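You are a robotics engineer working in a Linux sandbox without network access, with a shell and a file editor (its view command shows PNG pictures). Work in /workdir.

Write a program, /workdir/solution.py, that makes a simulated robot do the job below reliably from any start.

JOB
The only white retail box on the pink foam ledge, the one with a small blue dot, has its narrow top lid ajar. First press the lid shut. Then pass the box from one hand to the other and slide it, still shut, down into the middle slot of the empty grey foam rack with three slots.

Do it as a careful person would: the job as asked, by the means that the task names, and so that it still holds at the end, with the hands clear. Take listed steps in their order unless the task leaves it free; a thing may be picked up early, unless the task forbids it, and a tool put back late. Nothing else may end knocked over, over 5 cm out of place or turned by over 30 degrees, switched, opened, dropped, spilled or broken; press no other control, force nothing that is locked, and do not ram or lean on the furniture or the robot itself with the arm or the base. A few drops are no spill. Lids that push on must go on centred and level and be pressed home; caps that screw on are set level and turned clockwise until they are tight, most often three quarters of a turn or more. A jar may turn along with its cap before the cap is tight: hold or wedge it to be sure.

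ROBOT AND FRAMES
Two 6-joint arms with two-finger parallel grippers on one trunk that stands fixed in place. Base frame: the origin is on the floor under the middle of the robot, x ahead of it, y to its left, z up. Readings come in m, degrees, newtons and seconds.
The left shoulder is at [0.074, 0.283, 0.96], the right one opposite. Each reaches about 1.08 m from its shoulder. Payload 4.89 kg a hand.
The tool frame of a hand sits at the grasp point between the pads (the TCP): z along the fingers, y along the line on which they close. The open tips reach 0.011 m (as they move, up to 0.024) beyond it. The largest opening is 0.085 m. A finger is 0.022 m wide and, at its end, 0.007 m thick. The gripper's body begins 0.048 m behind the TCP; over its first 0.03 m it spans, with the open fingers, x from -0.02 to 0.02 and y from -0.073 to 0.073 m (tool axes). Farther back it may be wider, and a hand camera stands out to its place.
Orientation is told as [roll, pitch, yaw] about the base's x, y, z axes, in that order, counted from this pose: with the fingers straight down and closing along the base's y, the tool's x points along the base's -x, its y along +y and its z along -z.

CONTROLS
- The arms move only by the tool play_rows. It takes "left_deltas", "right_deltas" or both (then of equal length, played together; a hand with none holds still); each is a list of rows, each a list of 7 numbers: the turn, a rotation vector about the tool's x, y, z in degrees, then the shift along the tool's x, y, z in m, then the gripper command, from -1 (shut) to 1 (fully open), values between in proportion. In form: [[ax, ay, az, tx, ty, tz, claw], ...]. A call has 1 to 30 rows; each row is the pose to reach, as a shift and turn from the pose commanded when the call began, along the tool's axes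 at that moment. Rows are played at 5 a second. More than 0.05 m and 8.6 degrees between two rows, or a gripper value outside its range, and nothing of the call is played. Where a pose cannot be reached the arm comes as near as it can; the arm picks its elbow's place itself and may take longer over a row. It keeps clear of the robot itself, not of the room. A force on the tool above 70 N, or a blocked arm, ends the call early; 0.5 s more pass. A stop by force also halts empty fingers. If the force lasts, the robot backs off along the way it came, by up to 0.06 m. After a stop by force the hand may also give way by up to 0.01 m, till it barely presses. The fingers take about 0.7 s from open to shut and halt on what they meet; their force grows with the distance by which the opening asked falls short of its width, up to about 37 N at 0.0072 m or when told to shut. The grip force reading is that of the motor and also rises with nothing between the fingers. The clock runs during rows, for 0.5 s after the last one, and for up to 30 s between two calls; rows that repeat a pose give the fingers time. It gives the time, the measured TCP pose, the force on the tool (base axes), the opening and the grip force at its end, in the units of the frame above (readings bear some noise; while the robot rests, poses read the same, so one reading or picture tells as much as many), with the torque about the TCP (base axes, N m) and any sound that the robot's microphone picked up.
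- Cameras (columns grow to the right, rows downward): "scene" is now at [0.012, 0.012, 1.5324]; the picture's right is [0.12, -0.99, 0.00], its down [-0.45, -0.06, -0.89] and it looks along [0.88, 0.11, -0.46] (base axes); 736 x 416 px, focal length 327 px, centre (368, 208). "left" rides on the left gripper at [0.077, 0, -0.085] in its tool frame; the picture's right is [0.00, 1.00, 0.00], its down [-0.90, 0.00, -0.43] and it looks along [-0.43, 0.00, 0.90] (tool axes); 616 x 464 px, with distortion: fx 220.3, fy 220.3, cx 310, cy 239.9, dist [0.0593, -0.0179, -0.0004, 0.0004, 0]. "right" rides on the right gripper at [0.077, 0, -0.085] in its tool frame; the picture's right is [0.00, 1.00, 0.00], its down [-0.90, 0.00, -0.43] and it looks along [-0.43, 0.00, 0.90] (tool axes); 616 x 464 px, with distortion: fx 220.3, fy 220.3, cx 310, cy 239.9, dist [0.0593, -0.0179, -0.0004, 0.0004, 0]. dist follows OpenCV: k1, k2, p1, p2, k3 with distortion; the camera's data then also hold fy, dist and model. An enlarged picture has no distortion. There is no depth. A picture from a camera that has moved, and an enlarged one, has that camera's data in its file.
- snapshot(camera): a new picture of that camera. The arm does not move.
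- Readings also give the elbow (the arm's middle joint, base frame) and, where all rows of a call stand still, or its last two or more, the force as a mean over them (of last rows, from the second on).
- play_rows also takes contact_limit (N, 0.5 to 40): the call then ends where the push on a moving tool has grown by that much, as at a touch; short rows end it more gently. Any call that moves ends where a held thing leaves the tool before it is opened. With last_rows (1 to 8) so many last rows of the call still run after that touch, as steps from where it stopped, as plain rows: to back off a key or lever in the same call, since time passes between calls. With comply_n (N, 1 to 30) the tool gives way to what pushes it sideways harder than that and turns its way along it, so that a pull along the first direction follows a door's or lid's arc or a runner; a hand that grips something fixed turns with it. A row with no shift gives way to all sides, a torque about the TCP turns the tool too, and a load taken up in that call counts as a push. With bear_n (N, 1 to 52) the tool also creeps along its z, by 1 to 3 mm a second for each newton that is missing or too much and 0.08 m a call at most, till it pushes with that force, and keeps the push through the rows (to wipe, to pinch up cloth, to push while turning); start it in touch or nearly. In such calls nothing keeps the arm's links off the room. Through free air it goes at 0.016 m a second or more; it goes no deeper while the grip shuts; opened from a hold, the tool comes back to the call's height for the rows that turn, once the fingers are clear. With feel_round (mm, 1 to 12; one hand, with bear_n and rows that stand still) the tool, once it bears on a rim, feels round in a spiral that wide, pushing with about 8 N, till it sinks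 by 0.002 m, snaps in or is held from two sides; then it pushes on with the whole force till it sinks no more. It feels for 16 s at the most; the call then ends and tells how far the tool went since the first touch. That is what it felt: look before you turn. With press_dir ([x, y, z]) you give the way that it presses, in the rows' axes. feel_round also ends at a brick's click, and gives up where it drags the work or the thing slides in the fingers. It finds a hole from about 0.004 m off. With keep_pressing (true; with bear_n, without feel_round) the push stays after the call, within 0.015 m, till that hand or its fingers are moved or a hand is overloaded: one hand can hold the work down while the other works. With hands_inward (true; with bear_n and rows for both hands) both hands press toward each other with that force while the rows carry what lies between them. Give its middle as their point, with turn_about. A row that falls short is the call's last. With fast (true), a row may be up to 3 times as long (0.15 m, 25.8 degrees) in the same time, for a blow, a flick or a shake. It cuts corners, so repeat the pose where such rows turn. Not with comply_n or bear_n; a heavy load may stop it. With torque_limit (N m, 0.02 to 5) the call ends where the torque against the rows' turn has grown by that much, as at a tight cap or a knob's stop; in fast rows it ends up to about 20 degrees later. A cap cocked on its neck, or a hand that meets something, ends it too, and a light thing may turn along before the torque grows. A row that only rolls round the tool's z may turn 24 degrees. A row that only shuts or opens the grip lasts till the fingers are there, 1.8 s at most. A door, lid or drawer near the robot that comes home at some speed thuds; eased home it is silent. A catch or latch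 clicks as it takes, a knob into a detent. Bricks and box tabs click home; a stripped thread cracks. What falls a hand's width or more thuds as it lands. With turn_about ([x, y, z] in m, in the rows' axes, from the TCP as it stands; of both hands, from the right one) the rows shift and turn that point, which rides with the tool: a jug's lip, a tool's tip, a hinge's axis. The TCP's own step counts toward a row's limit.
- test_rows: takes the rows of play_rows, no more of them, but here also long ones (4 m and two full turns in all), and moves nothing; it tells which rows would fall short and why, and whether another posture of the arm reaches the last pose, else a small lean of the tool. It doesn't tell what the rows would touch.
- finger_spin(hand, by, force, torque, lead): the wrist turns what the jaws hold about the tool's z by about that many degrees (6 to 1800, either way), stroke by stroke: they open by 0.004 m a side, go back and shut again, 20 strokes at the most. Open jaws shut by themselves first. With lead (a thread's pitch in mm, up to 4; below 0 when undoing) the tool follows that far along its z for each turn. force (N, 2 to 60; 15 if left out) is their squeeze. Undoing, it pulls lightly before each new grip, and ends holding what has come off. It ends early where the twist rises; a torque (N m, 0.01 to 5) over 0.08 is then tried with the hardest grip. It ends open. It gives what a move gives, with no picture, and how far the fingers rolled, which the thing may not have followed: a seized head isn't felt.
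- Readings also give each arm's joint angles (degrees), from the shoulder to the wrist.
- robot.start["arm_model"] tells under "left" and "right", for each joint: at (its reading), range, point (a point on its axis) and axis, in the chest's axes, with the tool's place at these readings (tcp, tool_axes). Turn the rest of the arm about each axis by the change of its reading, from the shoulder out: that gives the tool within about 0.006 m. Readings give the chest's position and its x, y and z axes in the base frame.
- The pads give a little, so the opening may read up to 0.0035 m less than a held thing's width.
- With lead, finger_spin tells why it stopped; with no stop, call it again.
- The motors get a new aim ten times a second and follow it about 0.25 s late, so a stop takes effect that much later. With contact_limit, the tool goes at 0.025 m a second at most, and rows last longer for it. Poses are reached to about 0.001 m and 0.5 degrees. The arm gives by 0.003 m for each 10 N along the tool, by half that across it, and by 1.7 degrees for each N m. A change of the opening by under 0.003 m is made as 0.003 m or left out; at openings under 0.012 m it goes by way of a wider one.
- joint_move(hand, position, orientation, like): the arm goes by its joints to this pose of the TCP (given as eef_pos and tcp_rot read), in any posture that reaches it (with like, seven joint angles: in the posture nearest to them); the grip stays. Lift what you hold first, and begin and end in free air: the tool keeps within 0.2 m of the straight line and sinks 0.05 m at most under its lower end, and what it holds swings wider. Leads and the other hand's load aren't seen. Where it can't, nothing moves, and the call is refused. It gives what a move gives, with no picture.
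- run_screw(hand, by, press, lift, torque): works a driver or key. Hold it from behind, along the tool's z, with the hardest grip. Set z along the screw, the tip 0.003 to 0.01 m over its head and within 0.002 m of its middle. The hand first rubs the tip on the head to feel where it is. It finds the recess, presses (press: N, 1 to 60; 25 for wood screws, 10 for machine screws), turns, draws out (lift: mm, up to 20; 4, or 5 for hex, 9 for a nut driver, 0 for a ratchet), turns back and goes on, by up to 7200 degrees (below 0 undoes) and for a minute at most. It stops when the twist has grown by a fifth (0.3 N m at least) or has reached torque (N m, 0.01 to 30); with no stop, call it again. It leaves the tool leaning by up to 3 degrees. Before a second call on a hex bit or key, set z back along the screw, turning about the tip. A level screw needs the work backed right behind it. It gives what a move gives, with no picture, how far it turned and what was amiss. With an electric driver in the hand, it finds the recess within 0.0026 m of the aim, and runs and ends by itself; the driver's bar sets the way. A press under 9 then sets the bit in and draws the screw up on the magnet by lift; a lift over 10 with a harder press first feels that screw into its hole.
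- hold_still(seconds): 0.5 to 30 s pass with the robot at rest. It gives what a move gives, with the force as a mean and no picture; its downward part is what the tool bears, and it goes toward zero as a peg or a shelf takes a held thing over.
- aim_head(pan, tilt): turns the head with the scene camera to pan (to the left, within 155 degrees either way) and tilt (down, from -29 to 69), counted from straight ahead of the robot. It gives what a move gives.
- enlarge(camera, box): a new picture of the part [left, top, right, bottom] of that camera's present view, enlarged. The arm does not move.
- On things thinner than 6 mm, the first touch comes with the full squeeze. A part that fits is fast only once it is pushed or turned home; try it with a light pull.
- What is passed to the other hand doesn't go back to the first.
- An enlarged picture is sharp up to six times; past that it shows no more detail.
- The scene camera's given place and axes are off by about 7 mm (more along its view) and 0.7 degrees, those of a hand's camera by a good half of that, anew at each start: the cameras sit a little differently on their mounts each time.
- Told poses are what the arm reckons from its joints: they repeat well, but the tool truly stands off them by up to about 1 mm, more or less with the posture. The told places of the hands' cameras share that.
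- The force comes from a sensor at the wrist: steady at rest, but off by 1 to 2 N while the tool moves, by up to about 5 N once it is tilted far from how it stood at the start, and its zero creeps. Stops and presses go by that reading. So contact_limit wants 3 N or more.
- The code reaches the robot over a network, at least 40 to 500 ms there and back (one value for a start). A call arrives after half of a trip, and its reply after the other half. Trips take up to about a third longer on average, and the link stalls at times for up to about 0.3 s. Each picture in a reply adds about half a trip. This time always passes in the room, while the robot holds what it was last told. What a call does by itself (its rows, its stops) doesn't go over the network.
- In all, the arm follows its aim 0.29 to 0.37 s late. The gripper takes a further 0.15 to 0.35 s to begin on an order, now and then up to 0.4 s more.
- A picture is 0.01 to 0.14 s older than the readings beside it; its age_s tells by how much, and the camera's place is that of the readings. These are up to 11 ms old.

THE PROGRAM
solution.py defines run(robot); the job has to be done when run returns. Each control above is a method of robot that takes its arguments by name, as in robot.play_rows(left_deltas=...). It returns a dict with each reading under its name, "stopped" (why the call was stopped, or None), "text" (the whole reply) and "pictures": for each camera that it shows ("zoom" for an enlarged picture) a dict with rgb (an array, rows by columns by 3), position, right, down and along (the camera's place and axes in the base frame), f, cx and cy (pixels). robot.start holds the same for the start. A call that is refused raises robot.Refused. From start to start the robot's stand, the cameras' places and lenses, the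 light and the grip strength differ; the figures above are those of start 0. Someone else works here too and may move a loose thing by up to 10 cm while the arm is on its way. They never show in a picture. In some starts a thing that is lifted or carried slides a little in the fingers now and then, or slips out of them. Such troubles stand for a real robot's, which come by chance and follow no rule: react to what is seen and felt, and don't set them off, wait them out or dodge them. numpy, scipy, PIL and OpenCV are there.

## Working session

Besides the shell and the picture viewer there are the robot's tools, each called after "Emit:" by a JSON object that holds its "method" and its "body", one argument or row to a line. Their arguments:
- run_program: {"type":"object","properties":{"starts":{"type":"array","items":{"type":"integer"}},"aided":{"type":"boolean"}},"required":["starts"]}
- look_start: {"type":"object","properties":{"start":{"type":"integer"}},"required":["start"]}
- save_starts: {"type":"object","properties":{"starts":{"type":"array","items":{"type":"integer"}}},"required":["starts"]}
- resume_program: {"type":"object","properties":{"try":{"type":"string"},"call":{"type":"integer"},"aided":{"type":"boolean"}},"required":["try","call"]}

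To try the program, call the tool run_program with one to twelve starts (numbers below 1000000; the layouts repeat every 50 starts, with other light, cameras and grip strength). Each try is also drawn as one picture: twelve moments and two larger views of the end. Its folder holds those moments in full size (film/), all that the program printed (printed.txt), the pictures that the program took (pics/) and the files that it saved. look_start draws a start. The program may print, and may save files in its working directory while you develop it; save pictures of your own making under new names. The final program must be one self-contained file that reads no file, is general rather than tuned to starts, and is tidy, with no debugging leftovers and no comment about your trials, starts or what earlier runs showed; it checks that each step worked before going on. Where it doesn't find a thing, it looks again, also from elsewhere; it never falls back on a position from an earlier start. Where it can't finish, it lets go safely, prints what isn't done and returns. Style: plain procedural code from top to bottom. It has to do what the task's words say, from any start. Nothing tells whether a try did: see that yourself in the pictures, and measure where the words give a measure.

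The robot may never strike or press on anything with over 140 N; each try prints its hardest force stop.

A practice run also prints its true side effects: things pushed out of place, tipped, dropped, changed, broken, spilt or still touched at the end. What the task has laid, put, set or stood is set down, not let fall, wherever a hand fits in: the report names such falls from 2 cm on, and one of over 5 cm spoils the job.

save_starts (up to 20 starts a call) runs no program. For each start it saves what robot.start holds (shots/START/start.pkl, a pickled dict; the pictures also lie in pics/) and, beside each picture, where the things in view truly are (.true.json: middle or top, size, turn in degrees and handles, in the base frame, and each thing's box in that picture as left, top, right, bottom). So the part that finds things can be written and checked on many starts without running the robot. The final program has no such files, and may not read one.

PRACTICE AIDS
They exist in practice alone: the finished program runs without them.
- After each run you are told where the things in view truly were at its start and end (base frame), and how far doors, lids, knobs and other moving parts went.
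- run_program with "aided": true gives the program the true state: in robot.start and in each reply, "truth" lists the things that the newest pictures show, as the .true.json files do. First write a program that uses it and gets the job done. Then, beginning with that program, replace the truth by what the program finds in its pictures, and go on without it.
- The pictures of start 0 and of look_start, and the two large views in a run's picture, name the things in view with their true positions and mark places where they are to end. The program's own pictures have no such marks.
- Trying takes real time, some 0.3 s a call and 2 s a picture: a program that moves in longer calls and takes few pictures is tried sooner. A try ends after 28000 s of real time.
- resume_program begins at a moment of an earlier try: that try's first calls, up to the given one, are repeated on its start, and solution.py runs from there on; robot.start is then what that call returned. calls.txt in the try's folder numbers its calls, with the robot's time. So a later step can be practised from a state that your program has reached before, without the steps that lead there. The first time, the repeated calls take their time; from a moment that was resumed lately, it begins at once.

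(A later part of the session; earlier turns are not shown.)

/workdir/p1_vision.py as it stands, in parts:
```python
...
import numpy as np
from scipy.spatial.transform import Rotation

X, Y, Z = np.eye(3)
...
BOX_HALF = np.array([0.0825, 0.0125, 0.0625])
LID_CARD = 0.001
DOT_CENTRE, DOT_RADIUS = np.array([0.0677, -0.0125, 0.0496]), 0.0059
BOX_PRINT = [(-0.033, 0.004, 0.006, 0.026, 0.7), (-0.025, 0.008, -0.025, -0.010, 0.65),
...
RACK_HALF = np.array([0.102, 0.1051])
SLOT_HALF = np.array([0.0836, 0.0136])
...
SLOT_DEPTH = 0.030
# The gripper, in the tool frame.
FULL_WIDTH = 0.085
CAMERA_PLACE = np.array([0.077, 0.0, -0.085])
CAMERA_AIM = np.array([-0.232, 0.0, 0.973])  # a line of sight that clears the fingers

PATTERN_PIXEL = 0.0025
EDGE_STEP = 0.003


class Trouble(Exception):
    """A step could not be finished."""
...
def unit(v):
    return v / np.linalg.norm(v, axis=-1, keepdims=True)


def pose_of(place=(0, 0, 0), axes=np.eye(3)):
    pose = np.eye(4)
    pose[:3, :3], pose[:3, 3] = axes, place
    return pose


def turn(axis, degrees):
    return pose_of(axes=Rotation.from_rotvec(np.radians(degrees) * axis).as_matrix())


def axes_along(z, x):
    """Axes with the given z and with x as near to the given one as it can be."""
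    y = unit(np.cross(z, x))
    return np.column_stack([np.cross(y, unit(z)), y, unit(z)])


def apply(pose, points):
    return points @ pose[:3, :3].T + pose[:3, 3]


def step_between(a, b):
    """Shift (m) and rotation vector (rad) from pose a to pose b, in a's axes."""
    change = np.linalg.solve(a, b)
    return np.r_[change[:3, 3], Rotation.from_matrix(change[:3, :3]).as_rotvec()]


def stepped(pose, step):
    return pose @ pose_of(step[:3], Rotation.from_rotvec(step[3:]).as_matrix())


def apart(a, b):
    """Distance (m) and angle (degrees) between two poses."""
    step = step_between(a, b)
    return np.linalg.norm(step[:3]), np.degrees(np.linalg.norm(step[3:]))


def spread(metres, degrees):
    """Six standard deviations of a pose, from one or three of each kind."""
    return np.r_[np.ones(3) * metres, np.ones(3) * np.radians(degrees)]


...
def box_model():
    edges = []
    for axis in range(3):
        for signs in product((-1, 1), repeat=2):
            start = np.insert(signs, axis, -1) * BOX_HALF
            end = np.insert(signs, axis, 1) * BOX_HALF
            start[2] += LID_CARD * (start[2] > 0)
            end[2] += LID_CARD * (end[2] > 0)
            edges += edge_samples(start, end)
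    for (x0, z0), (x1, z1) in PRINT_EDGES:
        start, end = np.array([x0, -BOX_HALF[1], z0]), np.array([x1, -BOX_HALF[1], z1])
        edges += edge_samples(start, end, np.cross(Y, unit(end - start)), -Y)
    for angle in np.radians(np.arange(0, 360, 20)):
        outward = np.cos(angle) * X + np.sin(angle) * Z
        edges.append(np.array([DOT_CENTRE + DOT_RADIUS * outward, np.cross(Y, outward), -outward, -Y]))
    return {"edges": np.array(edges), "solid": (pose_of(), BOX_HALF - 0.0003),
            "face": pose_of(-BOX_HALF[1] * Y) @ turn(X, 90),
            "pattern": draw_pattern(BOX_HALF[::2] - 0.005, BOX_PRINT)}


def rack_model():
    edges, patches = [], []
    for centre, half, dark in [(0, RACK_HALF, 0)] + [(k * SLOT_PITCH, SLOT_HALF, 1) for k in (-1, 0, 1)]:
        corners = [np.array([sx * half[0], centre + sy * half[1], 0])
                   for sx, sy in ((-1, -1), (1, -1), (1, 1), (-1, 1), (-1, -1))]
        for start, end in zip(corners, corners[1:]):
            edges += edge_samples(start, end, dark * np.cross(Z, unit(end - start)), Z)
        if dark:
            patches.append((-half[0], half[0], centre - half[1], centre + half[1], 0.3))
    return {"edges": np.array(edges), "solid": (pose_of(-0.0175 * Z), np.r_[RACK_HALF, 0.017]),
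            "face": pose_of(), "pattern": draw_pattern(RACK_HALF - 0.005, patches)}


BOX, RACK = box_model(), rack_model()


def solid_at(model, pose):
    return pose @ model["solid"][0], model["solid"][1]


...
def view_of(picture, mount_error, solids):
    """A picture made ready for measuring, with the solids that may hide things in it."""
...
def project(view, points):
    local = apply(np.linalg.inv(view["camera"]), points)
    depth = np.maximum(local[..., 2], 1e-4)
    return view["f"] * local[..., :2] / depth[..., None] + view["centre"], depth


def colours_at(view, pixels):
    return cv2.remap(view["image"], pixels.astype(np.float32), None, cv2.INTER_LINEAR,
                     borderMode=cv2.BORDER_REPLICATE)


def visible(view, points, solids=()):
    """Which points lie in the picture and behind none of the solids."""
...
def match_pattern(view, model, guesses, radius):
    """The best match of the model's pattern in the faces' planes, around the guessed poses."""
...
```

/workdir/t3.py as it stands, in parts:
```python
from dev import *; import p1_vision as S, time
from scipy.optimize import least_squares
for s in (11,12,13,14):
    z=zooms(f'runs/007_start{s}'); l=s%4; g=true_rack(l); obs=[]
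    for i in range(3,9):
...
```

View /tmp/m.png

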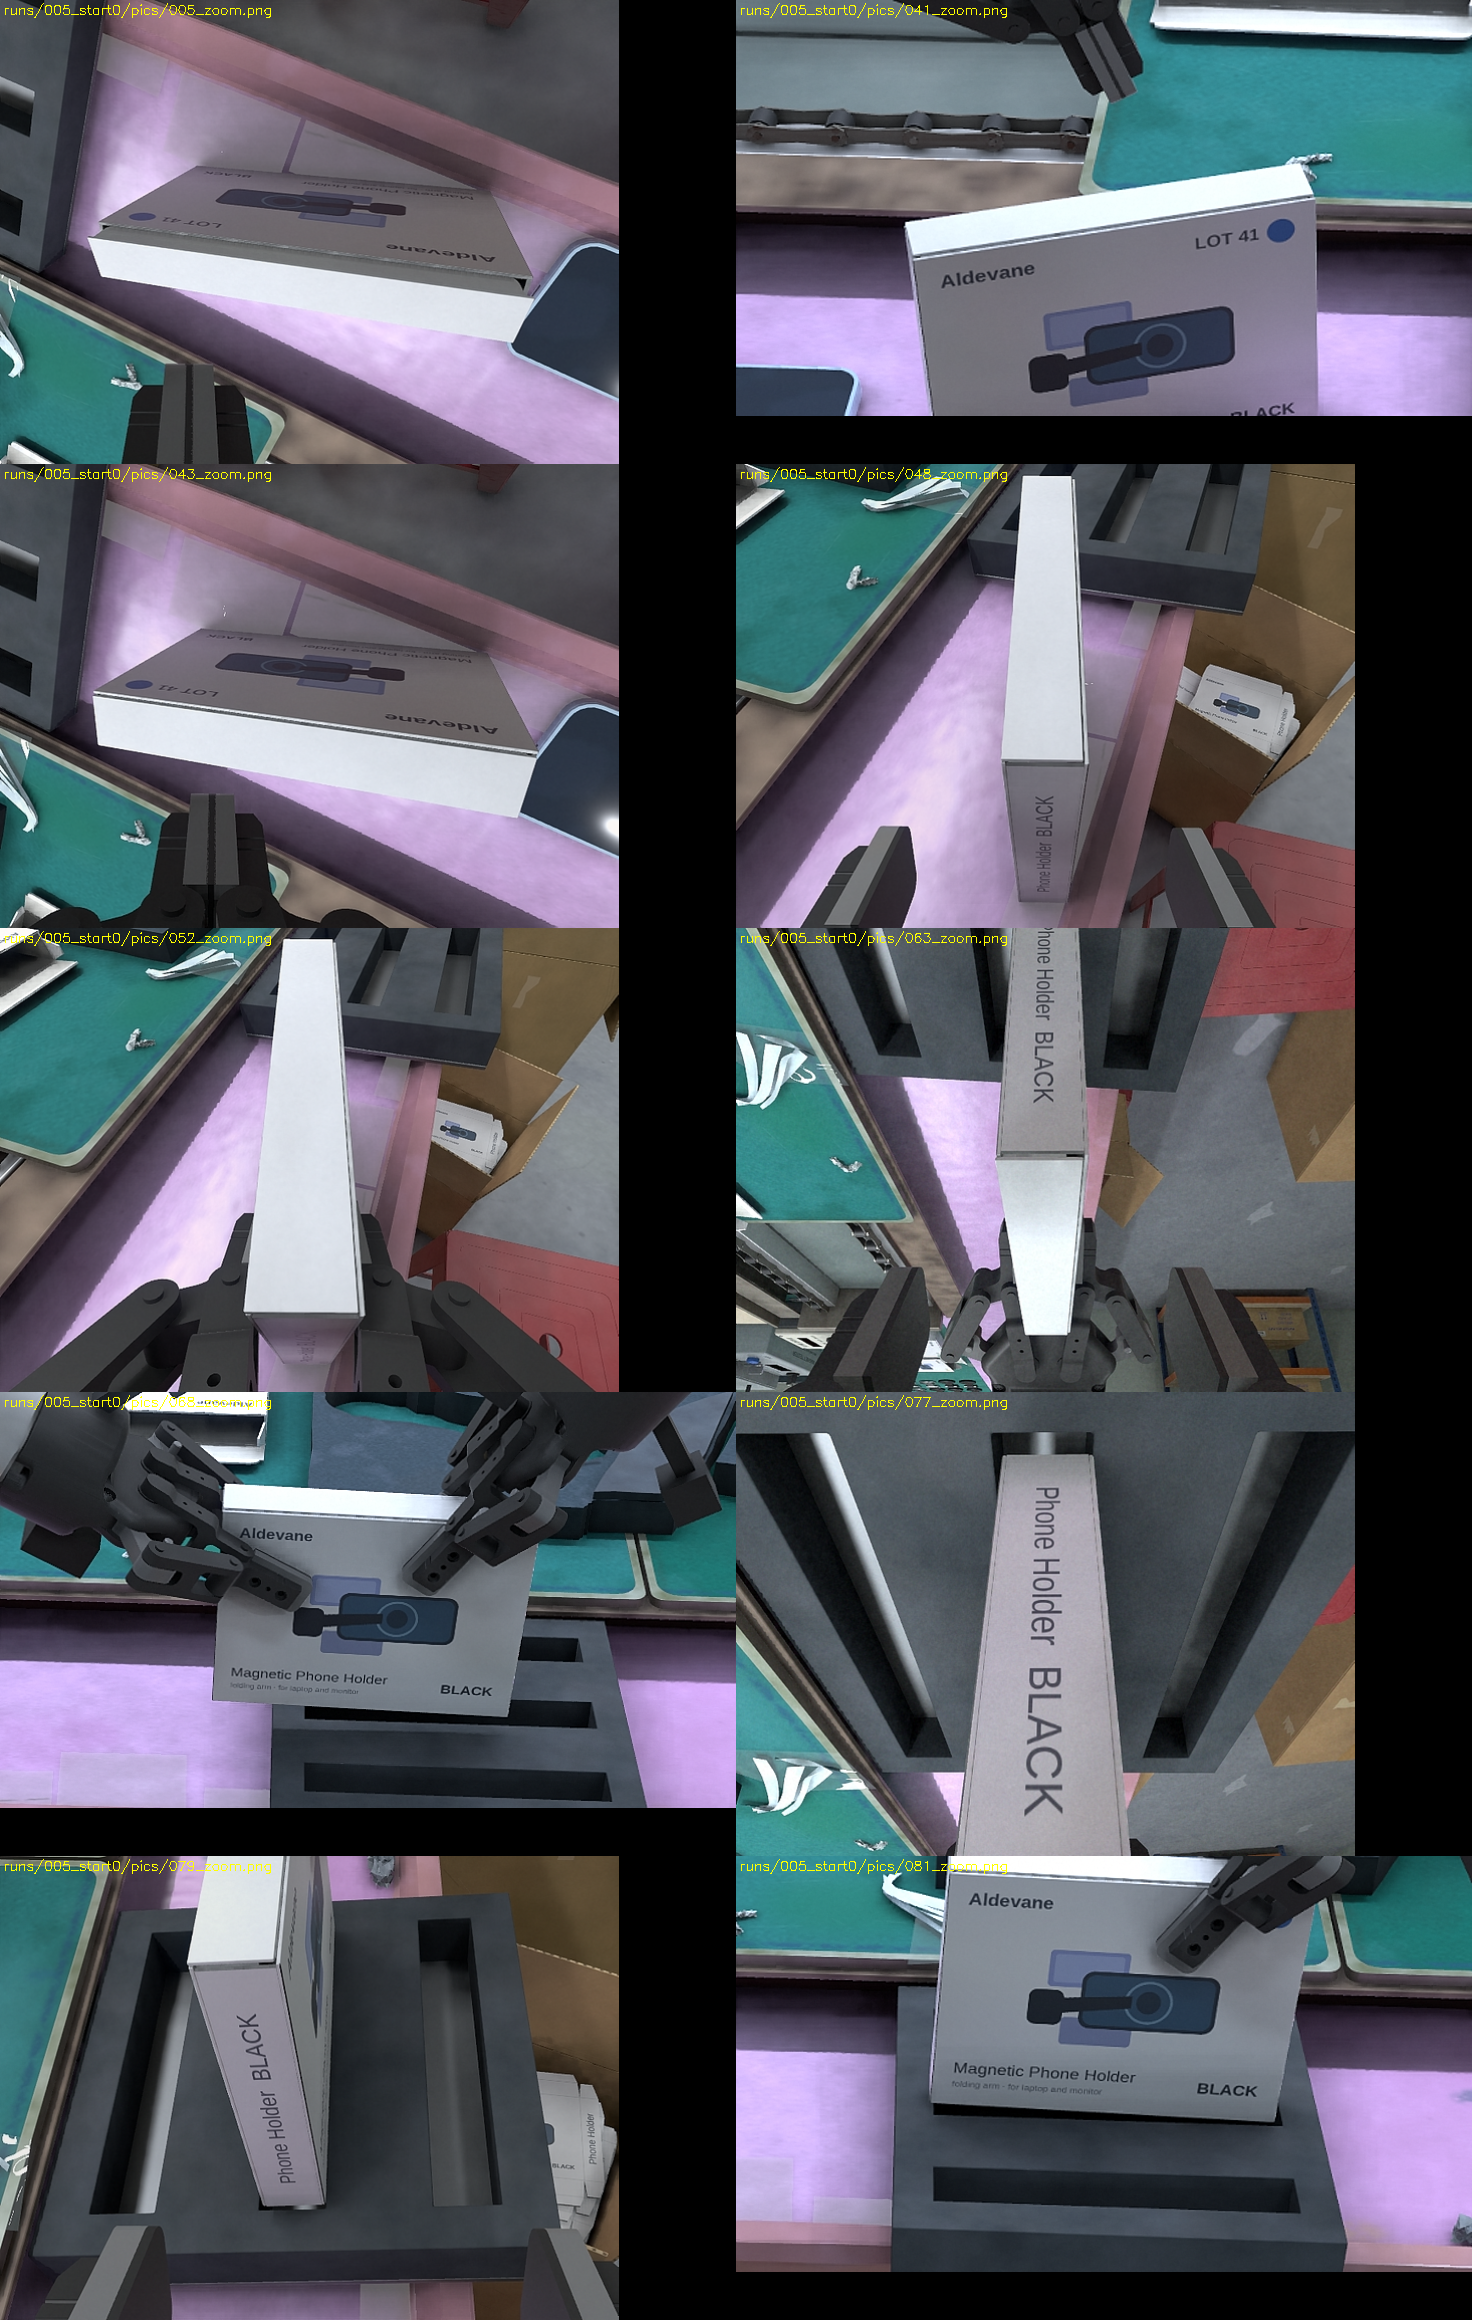

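```bash
cd /workdir && cat > p2_task.py <<'EOF'


def lid_angle(view, box):
    """How far the lid stands open (degrees), from where its bright top begins."""
    angles = np.arange(-8.0, 36.0, 0.5)
    along, lift = np.meshgrid(np.linspace(-0.07, 0.07, 47), np.radians(angles))
    points = apply(box, np.stack([along, BOX_HALF[1] - LID_WIDTH * np.cos(lift),
                                  BOX_HALF[2] + LID_CARD + LID_WIDTH * np.sin(lift)], axis=-1))
    seen = visible(view, points.reshape(-1, 3)).reshape(along.shape).all(axis=0)
    if seen.sum() < 5:
        raise Trouble("the lid is hidden")
    grey = np.median(colours_at(view, project(view, points[:, seen])[0]).mean(axis=2), axis=1)
    return angles[2 + np.argmax(grey[4:] - grey[:-4])]


def has_blue_dot(view, box):
    """Whether the dot is blue against the white card below it."""
    points = apply(box, np.array([[DOT_CENTRE, DOT_CENTRE - 0.018 * Z]]))
    dot, card = colours_at(view, project(view, points)[0])[0]
    red, green, blue = dot / card
    return blue > 1.25 * red and blue > green


def ledge_sight(view):
    """The line of sight to the middle of the pink ledge, if it's in the view."""
    red, green, blue = view["image"].transpose(2, 0, 1)
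    rows, columns = np.nonzero(np.minimum(red, blue) > 1.08 * green + 4)
    if len(rows) < 200:
        return None
    ray = (np.array([view["centre"][0], np.median(rows)]) - view["centre"]) / view["f"]
    return view["camera"][:3, :3] @ unit(np.r_[ray, 1])


# ---------------------------------------------------------------- robot

def ask(job, control, **arguments):
    """Call one of the robot's controls and keep its readings."""
    reply = getattr(job["robot"], control)(**arguments)
    job["readings"].update(reply)
    return reply


def tool_pose(job, hand):
    turned = Rotation.from_euler("xyz", job["readings"][hand + "_tcp_rot"], degrees=True)
    return pose_of(job["readings"][hand + "_eef_pos"], turned.as_matrix() @ FINGERS_DOWN)


def grips(job, hand):
    """Whether the fingers feel the box between them."""
    return (job["readings"][hand + "_gripper_force"] > 3.0
            and abs(job["readings"][hand + "_width"] - 2 * BOX_HALF[1]) < 0.004)


def check_hold(job):
    if job["holder"] and not grips(job, job["holder"]):
        job["holder"] = None
        raise Trouble("the box slipped out of the fingers")


def play(job, hand, steps, **limits):
    """Play steps from the present pose as rows; returns why they were stopped, if they were."""
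    claw = 2 * job["opening"][hand] / FULL_WIDTH - 1
    rows = [[*np.degrees(step[3:]).tolist(), *step[:3].tolist(), claw] for step in steps]
    stopped = ask(job, "play_rows", **{hand + "_deltas": rows}, **limits)["stopped"]
    check_hold(job)
    return stopped


def set_fingers(job, hand, opening):
    job["opening"][hand] = float(opening)
    play(job, hand, np.zeros((5, 6)))


def move(job, hand, goal, pace=0.028):
    """Go straight to a pose through free air, easing in and out. pace is the mean row in m."""
    for _ in range(4):
        distance, angle = apart(tool_pose(job, hand), goal)
        needed = 2 + int(np.hypot(distance, angle / 180) / pace)
        count = min(needed, 30)
        shares = (1 - np.cos(np.pi * np.arange(1, count + 1) / count)) / 2 * count / needed
        stopped = play(job, hand, np.outer(shares, step_between(tool_pose(job, hand), goal)))
        if stopped:
            raise Trouble(f"the {hand} arm was stopped: {stopped}")
        if count == needed:
            break
    distance, angle = apart(tool_pose(job, hand), goal)
    if distance > 0.008 or angle > 4:
        raise Trouble(f"the {hand} hand does not reach its place")


def feel(job, hand, goal, force, pace=0.002):
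    """Creep toward a pose; tells whether a touch of that force ended the way."""
    step = step_between(tool_pose(job, hand), goal)
    count = min(1 + int(np.linalg.norm(step[:3]) / pace), 28)
    shares = np.minimum(np.arange(1, count + 3) / count, 1)
    return bool(play(job, hand, np.outer(shares, step), contact_limit=force))


def raised(pose, height):
    return pose_of(height * Z) @ pose


def travel(job, hand, goal):
    """Go to a pose; if it's far, then over the top of the things."""
    here = tool_pose(job, hand)
    distance, angle = apart(here, goal)
    if distance > 0.015 or angle > 10:
        for pose in (here, goal):
            missing = job["rack"][2, 3] + TRAVEL_HEIGHT - pose[2, 3]
            if missing > 0:
                move(job, hand, raised(pose, missing))
    move(job, hand, goal)


def rest_pose(hand):
    """A pose that keeps the arm out of the scene camera's view of the work."""
    return pose_of((0.5, -0.42 * SIDE[hand], 1.08), FINGERS_DOWN)


def viewing_pose(thing, offset, camera_side):
    """The tool's pose that has its camera at an offset in a thing's axes, looking at the thing."""
    axes = axes_along(-offset, camera_side) @ axes_along(CAMERA_AIM, X).T
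    return thing @ pose_of(offset - axes @ CAMERA_PLACE, axes)


def gripper_solids(job):
    """Both grippers as blocks: a body, and a finger and a linkage on each side."""
    solids = []
    for hand in SIDE:
        gap = job["readings"][hand + "_width"] / 2
        blocks = [((0, 0, -0.16), (0.04, 0.045, 0.11))]
        for side in (-1, 1):
            blocks.append(((0, side * (gap + 0.007), 0), (0.013, 0.0075, 0.025)))
            blocks.append(((0, side * (gap + 0.022), -0.045), (0.02, 0.022, 0.03)))
        solids += [(tool_pose(job, hand) @ pose_of(place), np.array(half)) for place, half in blocks]
    return solids


# ---------------------------------------------------------------- finding things

def whole_view(job, camera):
    picture = ask(job, "snapshot", camera=camera)["pictures"][camera]
    return view_of(picture, job["mount_errors"][camera], [])


def look(job, camera, point, span):
    """An enlarged view, about span metres wide, round a point."""
    whole = whole_view(job, camera)
    middle, depth = project(whole, point)
    size = np.array(whole["image"].shape[1::-1])
    half = size / 2 * np.clip(span * whole["f"] / depth / size[0], 1 / 6, 1)
    middle = np.clip(middle, half, size - half)
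    corners = np.r_[middle - half, middle + half].round().astype(int).tolist()
    picture = ask(job, "enlarge", camera=camera, box=corners)["pictures"]["zoom"]
    return view_of(picture, job["mount_errors"][camera], gripper_solids(job))


def turned_about(pose, model):
    """Guesses round a pose: turned about the upright and in the plane of the pattern."""
    spins = [turn(model["face"][:3, 2], degrees) for degrees in range(-18, 19, 6)]
    return [pose @ turn(Z, degrees) @ spin for degrees in (0, -15, 15, -30, 30) for spin in spins]


def confirm(job, model, guess):
    """The pose of the thing at a guessed one, if a close look shows that it is that thing."""
    view = look(job, "scene", guess[:3, 3], 0.42)
    sight = guess[:3, 3] - view["camera"][:3, 3]
    guesses = [pose for share in (0, -0.05, 0.05, -0.1, 0.1)
               for pose in turned_about(pose_of(share * sight) @ guess, model)]
    pose, score = match_pattern(view, model, guesses, 0.04)
    for reach in (0.01, 0.004):
        pose, share = fit_edges([view], model, pose, spread(0.05, 6), reach)
    if score > 0.5 and share > LEAST_SHARE and (model is RACK or has_blue_dot(view, pose)):
        return pose
    return None


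def search(job, model):
    """Look along the ledge for a thing, turning the head further till it is found."""
    for pan, tilt in HEAD_AIMS:
        ask(job, "aim_head", pan=pan, tilt=tilt)
        view = whole_view(job, "scene")
        sight = ledge_sight(view)
        if sight is None:
            continue
        facing = np.degrees(np.arctan2(-sight[0], sight[1]))
        guesses = [pose_of(view["camera"][:3, 3] + distance * sight) @ turn(Z, facing + yaw)
                   for distance in np.geomspace(0.85, 1.45, 7) for yaw in range(-60, 61, 12)]
        matches = sorted((match_pattern(view, model, [guess], 0.5) for guess in guesses), key=lambda m: -m[1])
        tried = []
        for guess, _ in matches:
            pixel = project(view, guess[:3, 3])[0]
            if len(tried) < 4 and all(np.linalg.norm(pixel - other) > 12 for other in tried):
                tried.append(pixel)
                pose = confirm(job, model, guess)
                if pose is not None:
                    return pose
    raise Trouble(f"the {model['name']} is not to be seen")


def track(job, model, hands=()):
    """Measure a thing anew with the scene camera and those of some hands, near where it was
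    or else anywhere. Returns how far it lay from there and the scene camera's view."""
    name, other = model["name"], RACK if model is BOX else BOX
    if job["holder"]:
        job["box"] = tool_pose(job, job["holder"]) @ job["in_hand"]
    before = guess = job[name]
    for _ in range(4):
        views = [look(job, camera, guess[:3, 3], 0.42 if camera == "scene" else 0.34) for camera in ("scene", *hands)]
        for view in views:
            view["solids"].append(solid_at(other, job[other["name"]]))
        matched = match_pattern(views[0], model, turned_about(guess, model), 0.11)[0]
        sight = matched[:3, 3] - views[0]["camera"][:3, 3]
        level = pose_of(sight * (guess[2, 3] - matched[2, 3]) / sight[2]) @ matched
        fits = [fit_edges(views, model, start, spread(0.01, 4)) for start in (guess, matched, level)]
        pose, share = max(fits, key=lambda fit: fit[1])
        if share < LEAST_SHARE:
            guess = search(job, model)
        elif apart(guess, pose)[0] > 0.015:
            guess = pose
        else:
            job[name] = pose
            if job["holder"]:
                check_hold(job)
                job["in_hand"] = np.linalg.solve(tool_pose(job, job["holder"]), job["box"])
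            return apart(before, pose)[0], views[0]
    raise Trouble(f"the {name} cannot be measured")


def sight_rack(job, camera):
    """The camera's told pose and the rack's pose relative to it."""
    ask(job, "hold_still", seconds=0.5)
    view = look(job, camera, job["rack"][:3, 3], 0.40)
    view["solids"].append(solid_at(BOX, job["box"]))
    matched = match_pattern(view, RACK, [job["rack"]], 0.04)[0]
    fits = [fit_edges([view], RACK, start, spread(0.02, 5), 0.01) for start in (matched, job["rack"])]
    pose, share = max(fits, key=lambda fit: fit[1])
    if share < LEAST_SHARE:
        raise Trouble(f"the {camera} camera does not see the rack where it was")
    job["rack"] = pose
    return camera, view["camera"], np.linalg.solve(view["camera"], pose)


def survey(job):
    """Find the rack and the box, and learn from several views of the rack how each camera
    sits on its mount."""
    for hand in SIDE:
        move(job, hand, rest_pose(hand))
    job["mount_errors"] = {camera: np.zeros(6) for camera in MOUNT_DOUBT}
    job["rack"], job["box"] = search(job, RACK), search(job, BOX)
    sightings = [sight_rack(job, "scene")]
    for hand, side in SIDE.items():
        for offset, camera_side in SURVEY_VIEWS:
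            move(job, hand, viewing_pose(job["rack"], np.array(offset) * [side, 1, 1], camera_side))
            sightings.append(sight_rack(job, hand))
        travel(job, hand, rest_pose(hand))

    def misfit(unknowns):
        rack, errors = stepped(job["rack"], unknowns[:6]), dict(zip(MOUNT_DOUBT, unknowns[6:].reshape(3, 6)))
        return np.concatenate([step_between(rack, stepped(told, errors[camera]) @ seen) / SIGHT_DOUBT[camera]
                               for camera, told, seen in sightings]
                              + [errors[camera] / MOUNT_DOUBT[camera] for camera in errors])

    best = least_squares(misfit, np.zeros(24), x_scale=0.001)
    if np.sqrt(np.mean(best.fun ** 2)) > 2.5:
        raise Trouble("the views of the rack do not agree")
    job["rack"] = stepped(job["rack"], best.x[:6])
    job["mount_errors"] = dict(zip(MOUNT_DOUBT, best.x[6:].reshape(3, 6)))
    job["box"] = search(job, BOX)
    on_the_left = np.linalg.solve(job["rack"], job["box"])[0, 3] < 0
    job["giver"], job["taker"] = ("left", "right") if on_the_left else ("right", "left")


def box_in_rack(job):
    """The held box's pose in the rack's frame, from all cameras. Each is first placed by its
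    own view of the rack, so that its errors drop out."""
    ask(job, "hold_still", seconds=0.5)
    check_hold(job)
    rack, box = job["rack"], tool_pose(job, job["holder"]) @ job["in_hand"]
    views = [look(job, camera, apply(rack, 0.04 * Z), 0.36) for camera in MOUNT_DOUBT]
    for view in views:
        hidden = dict(view, solids=view["solids"] + [(box, BOX_HALF + 0.003)])
        seen, share = fit_edges([hidden], RACK, rack, spread(0.002, 0.3), 0.005)
        if share < LEAST_SHARE:
            return None
        view["camera"] = rack @ np.linalg.solve(seen, view["camera"])
        view["solids"].append(solid_at(RACK, rack))
    box, share = fit_edges(views, BOX, box, spread(0.004, 2), 0.006)
    if share < LEAST_SHARE:
        return None
    job["box"], job["in_hand"] = box, np.linalg.solve(tool_pose(job, job["holder"]), box)
    return np.linalg.solve(rack, box)


# ---------------------------------------------------------------- handling the box

def hand_on_box(hand, place, lean, camera_side):
    """A tool pose in the box's frame, leaning in from the hand's own end. place and camera_side
    are told as for the right hand."""
    mirror = np.array([SIDE[hand], 1, 1])
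    fingers = -np.sin(np.radians(lean)) * X - np.cos(np.radians(lean)) * Z
    return pose_of(mirror * place, axes_along(mirror * fingers, mirror * camera_side))


def come_near(job, hand, pose_on_box, cameras):
    """Bring a hand to a pose that is fixed to the box, following the box if it has been moved.
    Returns the scene camera's last view."""
    for _ in range(4):
        travel(job, hand, job["box"] @ pose_on_box)
        ask(job, "hold_still", seconds=0.5)
        moved, view = track(job, BOX, cameras)
        if moved < 0.006:
            return view
    raise Trouble("the box does not stay in its place")


def shut_lid(job):
    """Press the lid with the tips of the shut fingers till it is seen to be shut."""
    hand = job["giver"]
    press = hand_on_box(hand, (0, -0.006, BOX_HALF[2] + LID_CARD), 20, -Y)
    press = press @ pose_of((0, SIDE[hand] * FINGERTIP[0], -FINGERTIP[1]))
    hover = pose_of((0, -0.03, 0.06)) @ press
    set_fingers(job, hand, 0.0)
    view = come_near(job, hand, hover, [hand])
    for force in PRESS_FORCES:
        if lid_angle(view, job["box"]) < LID_SHUT:
            break
        move(job, hand, job["box"] @ raised(press, 0.022), CAREFUL_PACE)
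        if track(job, BOX, [hand])[0] < 0.003:
            feel(job, hand, job["box"] @ raised(press, -0.01), force)
        move(job, hand, job["box"] @ hover, CAREFUL_PACE)
        view = come_near(job, hand, hover, [hand])
    if lid_angle(view, job["box"]) >= LID_SHUT:
        raise Trouble("the lid does not stay shut")
    move(job, hand, raised(tool_pose(job, hand), 0.03))
    set_fingers(job, hand, OPEN_WIDTH)


def squeeze(job, hand):
    """Grip hard enough to carry the box, but not so hard that its wall springs the lid."""
    for _ in range(5):
        set_fingers(job, hand, TOUCH_WIDTH - job["bite"][hand])
        force = job["readings"][hand + "_gripper_force"]
        if grips(job, hand) and abs(force - GRIP_FORCE) < 2.0:
            return
        set_fingers(job, hand, 2 * BOX_HALF[1] + 0.008)
        if force < 1.5:
            break
        job["bite"][hand] *= np.clip(GRIP_FORCE / force, 0.5, 2.0)
    raise Trouble(f"the {hand} hand gets no good grip on the box")


def take_hold(job, hand):
    """Close a hand on the box, where it stands or where the other hand holds it."""
    grip = hand_on_box(hand, *(GIVING_GRIP if hand == job["giver"] else TAKING_GRIP))
    before = grip @ pose_of(-APPROACH * Z)
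    cameras = list(SIDE) if job["holder"] else [hand]
    set_fingers(job, hand, OPEN_WIDTH)
    come_near(job, hand, before, cameras)
    move(job, hand, job["box"] @ before, CAREFUL_PACE)
    job["at_box"].add(hand)
    if feel(job, hand, job["box"] @ grip, 6, 0.005):
        raise Trouble(f"the {hand} hand met something on its way to the box")
    if track(job, BOX, cameras)[0] > 0.008:
        raise Trouble("the box has moved from between the fingers")
    move(job, hand, job["box"] @ grip, CAREFUL_PACE)
    squeeze(job, hand)
    job["holder"], job["in_hand"] = hand, np.linalg.solve(tool_pose(job, hand), job["box"])


def withdraw(job, hand):
    """Open a hand and draw it back from the box."""
    if job["holder"] == hand:
        job["box"], job["holder"] = tool_pose(job, hand) @ job["in_hand"], None
    set_fingers(job, hand, OPEN_WIDTH)
    move(job, hand, tool_pose(job, hand) @ pose_of(-(APPROACH + 0.015) * Z), CAREFUL_PACE)
    job["at_box"].discard(hand)


def tool_for(job, box):
    """The holding tool's pose that brings the box to a pose."""
    return box @ np.linalg.inv(job["in_hand"])


def carry(job, box):
    move(job, job["holder"], tool_for(job, box), CAREFUL_PACE)
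    job["box"] = tool_pose(job, job["holder"]) @ job["in_hand"]


def over_rack(job, box):
    """The pose above a given one at which the box is square with the rack and clears it."""
    x, y, _ = np.linalg.solve(job["rack"], box)[:3, 3]
    return job["rack"] @ pose_of((x, y, BOX_HALF[2] + CLEARANCE))


def beside_rack(job):
    """The box's pose standing on the ledge next to the rack, in line with where it stood."""
    y = np.linalg.solve(job["rack"], job["stood"])[1, 3]
    place = apply(job["rack"], np.array([SIDE[job["giver"]] * (RACK_HALF[0] + BOX_HALF[0] + 0.02), y, 0]))
    return pose_of((*place[:2], job["stood"][2, 3]), axes_along(Z, job["rack"][:3, 0]))


def is_seated(box, slack):
    """Whether a pose in the rack's frame has the box on the floor of the middle slot."""
    feet = apply(box, BOX_FEET)
    return bool(np.all(np.abs(feet[:, :2]) < SLOT_HALF + slack) and np.all(feet[:, 2] < slack - SLOT_DEPTH))


def let_go(job):
    """Stand the box on the ledge if it is still held, and clear the hands."""
    for hand in job["at_box"] - {job["holder"]}:
        withdraw(job, hand)
    if job["holder"]:
        hand, stand = job["holder"], beside_rack(job)
        if abs(np.linalg.solve(job["rack"], job["box"])[0, 3]) < RACK_HALF[0] + BOX_HALF[0] + 0.005:
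            travel(job, job["giver"], rest_pose(job["giver"]))
            carry(job, over_rack(job, job["box"]))
            carry(job, over_rack(job, stand))
        carry(job, raised(stand, 0.012))
        track(job, BOX, [hand])
        carry(job, raised(stand, 0.005))
        feel(job, hand, tool_for(job, raised(stand, -0.002)), 4)
        withdraw(job, hand)
    for hand in SIDE:
        if job["rack"] is not None:
            travel(job, hand, rest_pose(hand))


# ---------------------------------------------------------------- the job

def pick_up(job, hand):
    """Take the box from where it rests, with its lid shut, and lift it."""
    view = track(job, BOX)[1]
    if lid_angle(view, job["box"]) >= LID_SHUT:
        shut_lid(job)
        travel(job, job["giver"], rest_pose(job["giver"]))
    take_hold(job, hand)
    if job["stood"] is None:
        job["stood"] = job["box"]
    carry(job, job["box"] @ pose_of(LIFT * Z))


def pass_box(job):
    """Lift the box with one hand and hand it to the other in the air."""
    giver, taker = job["giver"], job["taker"]
    pick_up(job, giver)
    track(job, BOX, [giver])
    track(job, RACK)
    carry(job, raised(beside_rack(job), LIFT))
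    take_hold(job, taker)
    if not grips(job, giver) or job["box"][2, 3] < job["stood"][2, 3] + LIFT / 2:
        raise Trouble("the box sank before it was passed on")
    withdraw(job, giver)


def line_up(job, height):
    """Bring the box's foot to a height over the slot's mouth, square with the slot."""
    goal = pose_of((BOX_HALF[2] + height) * Z)
    for _ in range(8):
        box = box_in_rack(job)
        if box is None:
            track(job, BOX, list(SIDE))
            if track(job, RACK, list(SIDE))[0] > 0.01:
                raise Trouble("the rack has been moved")
        else:
            errors = apply(box, BOX_FEET) - apply(goal, BOX_FEET)
            if np.all(np.abs(errors) < (0.0004, 0.0004, 0.0012)) and apart(box, goal)[1] < 0.8:
                return
        carry(job, job["rack"] @ goal)
    if box is None:
        raise Trouble("the box cannot be lined up with the slot")


def slide_in(job):
    """Lower the box into the slot in stages; tells whether it went down to the floor."""
    for depth in (0.005, 0.017, SLOT_DEPTH + 0.001):
        goal = pose_of((BOX_HALF[2] - depth) * Z)
        way = job["rack"][:3, 2] * (goal - np.linalg.solve(job["rack"], job["box"]))[2, 3]
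        feel(job, job["holder"], pose_of(way) @ tool_pose(job, job["holder"]), 6)
        box = box_in_rack(job)
        if box is None or apply(box, BOX_FEET)[:, 2].max() > 0.003 - depth:
            return False
    return is_seated(box, 0.002)


def rack_box(job):
    """Carry the box over the middle slot, slide it down, let go and see that it sits there."""
    giver, taker = job["giver"], job["taker"]
    if not job["holder"]:
        pick_up(job, taker)
    view = track(job, BOX, [taker])[1]
    if lid_angle(view, job["box"]) >= LID_SHUT:
        raise Trouble("the lid has come open")
    track(job, RACK)
    carry(job, over_rack(job, job["box"]))
    carry(job, over_rack(job, job["rack"]))
    offset = np.array(WATCHING_VIEW) * [SIDE[giver], 1, 1]
    travel(job, giver, viewing_pose(job["rack"] @ pose_of(0.03 * Z), offset, -SIDE[giver] * X))
    track(job, BOX, list(SIDE))
    for _ in range(4):
        line_up(job, 0.004)
        if slide_in(job):
            break
        carry(job, pose_of(job["rack"][:3, 2] * 0.035) @ job["box"])
    else:
        raise Trouble("the box does not go into the slot")
    withdraw(job, taker)
    track(job, BOX, list(SIDE))
    if not is_seated(np.linalg.solve(job["rack"], job["box"]), 0.004):
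        raise Trouble("the box does not sit in the slot")


def finish(job):
    """Clear the hands and see that the lid is still shut."""
    let_go(job)
    view = track(job, BOX)[1]
    if lid_angle(view, job["box"]) >= LID_SHUT:
        shut_lid(job)
        let_go(job)


def let_go_safely(job):
    """Let go even if the box slips or an arm is stopped on the way."""
    for _ in range(3):
        try:
            return let_go(job)
        except (Trouble, job["robot"].Refused) as trouble:
            print(f"While letting go: {trouble}")


def run(robot):
    job = {"robot": robot, "readings": dict(robot.start), "rack": None, "box": None, "stood": None,
           "holder": None, "at_box": set(),
           "opening": dict.fromkeys(SIDE, FULL_WIDTH), "bite": dict.fromkeys(SIDE, FIRST_BITE)}
    steps = [("find the box and the rack", survey), ("press the lid shut", shut_lid),
             ("pass the box to the other hand", pass_box), ("slide the box into the middle slot", rack_box),
             ("leave the box shut, with the hands clear", finish)]
    for index, (name, step) in enumerate(steps):
        for _ in range(ATTEMPTS):
            try:
                step(job)
                break
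            except (Trouble, robot.Refused) as trouble:
                print(f"Trying to {name}: {trouble}")
                let_go_safely(job)
        else:
            print("Not done: " + "; ".join(name for name, _ in steps[index:]))
            return
    print("Done: the box was shut and passed on, and sits in the middle slot.")
EOF
python3 - <<'EOF'
s=open('/workdir/p1_vision.py').read()
s=s.replace('''from scipy.spatial.transform import Rotation
''','''from scipy.optimize import least_squares
from scipy.spatial.transform import Rotation
''')
s=s.replace('''LID_CARD = 0.001
''','''BOX_FEET = BOX_HALF * np.array([(x, y, -1) for x in (-1, 1) for y in (-1, 1)])
LID_CARD, LID_WIDTH = 0.001, 0.024
''')
s=s.replace('''FULL_WIDTH = 0.085
''','''SIDE = {"right": 1, "left": -1}
FINGERS_DOWN = np.diag([-1.0, 1.0, -1.0])
FULL_WIDTH, OPEN_WIDTH = 0.085, 0.065
FINGERTIP = (0.007, 0.024)  # y and z of the outer edge of a shut finger's tip
''')
s=s.replace('''PATTERN_PIXEL = 0.0025
EDGE_STEP = 0.003
''','''# Looking. Views are the camera's offset from the rack, as for the right hand.
PATTERN_PIXEL = 0.0025
EDGE_STEP = 0.003
LEAST_SHARE = 0.55  # of a model's edges that has to be found
HEAD_AIMS = [(0, 36), (22, 36), (-22, 36), (0, 22), (0, 50), (45, 36), (-45, 36)]
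SURVEY_VIEWS = [((0.05, -0.19, 0.22), -X), ((0.05, -0.19, 0.22), -Y), ((0.2, -0.07, 0.25), X)]
WATCHING_VIEW = (0.23, -0.12, 0.17)

# Handling. Grips are place, lean and camera side on the box, as for the right hand.
GIVING_GRIP = ((0.060, 0, 0.025), 60, Z)
TAKING_GRIP = ((0.0475, 0, 0.0405), 45, X)
GRIP_FORCE = 12.0
TOUCH_WIDTH, FIRST_BITE = 0.0232, 0.0019  # the force grows with the bite below that opening
PRESS_FORCES = (8, 12, 18, 25)
LID_SHUT = 4.0  # degrees
APPROACH, LIFT, CLEARANCE, TRAVEL_HEIGHT = 0.07, 0.035, 0.015, 0.19
CAREFUL_PACE = 0.01
ATTEMPTS = 5
''')
s=s.replace('''    return {"edges": np.array(edges), "solid": (pose_of(), BOX_HALF - 0.0003),''','''    return {"name": "box", "edges": np.array(edges), "solid": (pose_of(), BOX_HALF - 0.0003),''')
s=s.replace('''    return {"edges": np.array(edges), "solid": (pose_of(-0.0175 * Z), np.r_[RACK_HALF, 0.017]),
''','''    return {"name": "rack", "edges": np.array(edges), "solid": (pose_of(-0.0175 * Z), np.r_[RACK_HALF, 0.017]),
''')
s=s.replace('''BOX, RACK = box_model(), rack_model()
''','''BOX, RACK = box_model(), rack_model()

# How far a camera may sit from its told pose, and how well one view measures the rack.
MOUNT_DOUBT = {"scene": spread((0.007, 0.007, 0.012), 0.7), **dict.fromkeys(SIDE, spread(0.0035, 0.35))}
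SIGHT_DOUBT = {"scene": spread(0.0005, 0.3), **dict.fromkeys(SIDE, spread(0.0005, 0.12))}
''')
open('/workdir/main.py','w').write(s.rstrip('\n')+'\n'+open('/workdir/p2_task.py').read())
EOF
cat > debug_tail.py <<'EOF'


# ======================= development logging (not in the final program)
import time as _time
np.set_printoptions(precision=2, suppress=True, linewidth=200)
_L = {"f": None, "job": None, "truth": {}, "n": 0, "fits": []}
_U = np.r_[1000, 1000, 1000, 57.3, 57.3, 57.3]
def _log(*a):
    job = _L["job"]
    _L["f"].write(f"{job['readings']['t']:6.1f} #{_L['n']:<4d}" + " ".join(str(x) for x in a) + "\n"); _L["f"].flush()
def _fmt(p):
    e = Rotation.from_matrix(p[:3, :3]).as_euler("ZYX", degrees=True)
    return f"[{p[0,3]*1000:.1f} {p[1,3]*1000:.1f} {p[2,3]*1000:.1f} | yaw {e[0]:.1f} inpl {e[1]:.1f} lean {e[2]:.1f}]"
def _tr():
    T = _L["truth"]; b = T.get("blue-dot retail box"); l = T.get("blue-dot retail box lid")
    return "" if not b else f"TRUE {b['centre']} yaw {b['yaw']} tilt {b['tilt']} lid {l and l['now']}"
_ask = ask
def ask(job, control, **k):
    _L["job"] = job; _L["n"] += 1
    r = _ask(job, control, **k)
    for t in r.get("truth") or []: _L["truth"][t["name"]] = t
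    heard = [l for l in r["text"].split("\n") if "heard" in l]
    if r.get("stopped") or heard: _log("   !", control, r.get("stopped"), heard)
    return r
_fit = fit_edges
def fit_edges(views, model, guess, doubt, reach=0.008):
    p, s = _fit(views, model, guess, doubt, reach); _L["fits"].append(round(float(s), 2)); return p, s
def _wrap(name, after=None, before=None):
    f = globals()[name]
    def g(*a, **k):
        if before: _log(before(*a, **k))
        n = len(_L["fits"])
        try: r = f(*a, **k)
        except Trouble as e:
            _log("  X", name, e, _L["fits"][n:][-9:] if after else ""); raise
        if after: _log(after(r, *a, **k), _L["fits"][n:][-9:] or "")
        return r
    globals()[name] = g
_wrap("confirm", lambda r, job, m, g: f"  confirm {m['name']} {None if r is None else _fmt(r)}")
_wrap("track", lambda r, job, m, hands=(): f"  track {m['name']} {list(hands)} moved {r[0]*1000:.1f} {_fmt(job[m['name']])} {_tr() if m is BOX else ''}")
_wrap("sight_rack", lambda r, job, c: f"  sight {c} {_fmt(job['rack'])}")
_wrap("box_in_rack", lambda r, job: "  rel None" if r is None else f"  rel {_fmt(r)} feet {((apply(r, BOX_FEET) - BOX_FEET * [1, 1, 0])[[0, 3]] * 1000).ravel()} F {job['readings'][job['taker'] + '_contact_force']} {_tr()}")
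_wrap("lid_angle", lambda r, *a: f"  lid {r}")
_wrap("feel", lambda r, job, h, g, *a: f"  feel {h} {r} short {step_between(tool_pose(job, h), g) * _U} F {job['readings'][h + '_contact_force']}")
_wrap("set_fingers", lambda r, job, h, w: f"  fingers {h} {w*1000:.1f} -> {job['readings'][h + '_width']*1000:.1f} {job['readings'][h + '_gripper_force']}N")
_wrap("survey", lambda r, job: f"SURVEY rack {_fmt(job['rack'])} box {_fmt(job['box'])} " + str({k: v * _U for k, v in job['mount_errors'].items()}))
for _n in ("shut_lid", "pass_box", "rack_box", "finish", "let_go", "pick_up", "take_hold", "withdraw", "line_up", "slide_in"):
    _wrap(_n, before=lambda job, *a, _n=_n: f"{_n.upper()} {a}")
_wrap("move")
_ls = least_squares
def least_squares(*a, **k):
    r = _ls(*a, **k); _log("  calib rms", np.sqrt(np.mean(r.fun ** 2))); return r
_run = run
def run(robot):
    _L["f"] = open("log.txt", "w"); t = _time.process_time()
    _run(robot)
    _log("END cpu", round(_time.process_time() - t, 1))
EOF
cat > build.sh <<'EOF'
#!/bin/sh
cd /workdir
if [ "$1" = final ]; then cp main.py solution.py; else cat main.py debug_tail.py > solution.py; fi
python3 -c "import solution" && wc -l solution.py
EOF
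chmod +x build.sh && ./build.sh
```

```text
907 solution.py
```

Emit:
{"method": "run_program", "body": {
  "starts": [0],
  "aided": true
}}

```text
start 0: the program ran to its end; ended at 463 s after 474 calls; force stops 0; side effects: none; picture: runs/008_start0/film.png
truly, at the start (base frame, m): blue-dot retail box lid middle [0.907, 0.158, 0.88], turned to 23.3 degrees (shut 0.0, open 110.0); blue-dot retail box middle [0.906, 0.158, 0.812], turned -72.0 degrees; middle rack slot top [0.915, -0.1, 0.762], turned -90.0 degrees; blue-dot retail box left dust flap middle [0.883, 0.227, 0.876], turned to 13.4 degrees (shut 0.0, open 90.0); blue-dot retail box tuck tab middle [0.896, 0.155, 0.878], turned to 103.0 degrees (shut 90.0, open 22.0); mobile phone middle [0.906, 0.358, 0.754], turned -89.0 degrees
truly, at the end (base frame, m): blue-dot retail box lid middle [0.926, -0.1, 0.887], turned to -0.0 degrees (shut 0.0, open 110.0); blue-dot retail box middle [0.92, -0.1, 0.824], turned -90.0 degrees; middle rack slot top [0.915, -0.1, 0.762], turned -90.0 degrees
truly, parts that move: blue-dot retail box lid turns from 0 (shut) to 110 (open) degrees: 23.3 at the start, -0 to 23.3 on the way, -0 at the end; blue-dot retail box left dust flap turns from 0 (shut) to 90 (open) degrees: 13.4 at the start, 0.8 to 13.4 on the way, 0.9 at the end; blue-dot retail box tuck tab turns from 90 (shut) to 22 (open) degrees: 103 at the start, 87.9 to 103 on the way, 88.1 at the end; first green pallet slides from 0 (shut) to 343 (open) mm: -0 at the start, -0 to -0 on the way, -0 at the end; second green pallet slides from 0 (shut) to 343 (open) mm: 0 at the start, 0 to 0 on the way, 0 at the end; pink-dot retail box tuck tab turns from 90 (shut) to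 22 (open) degrees: 16 at the start, 16 to 16 on the way, 16 at the end; pink-dot retail box left dust flap turns from 0 (shut) to 90 (open) degrees: 80 at the start, 80 to 80 on the way, 80 at the end; blue-dot retail box right dust flap turns from 0 (shut) to 90 (open) degrees: 13.4 at the start, 0.8 to 13.4 on the way, 0.9 at the end
Trying to find the box and the rack: the right camera does not see the rack where it was
Trying to find the box and the rack: the right camera does not see the rack where it was
Trying to find the box and the rack: the right camera does not see the rack where it was
Trying to find the box and the rack: the right camera does not see the rack where it was
Trying to pass the box to the other hand: the box sank before it was passed on
Done: the box was shut and passed on, and sits in the middle slot.
```

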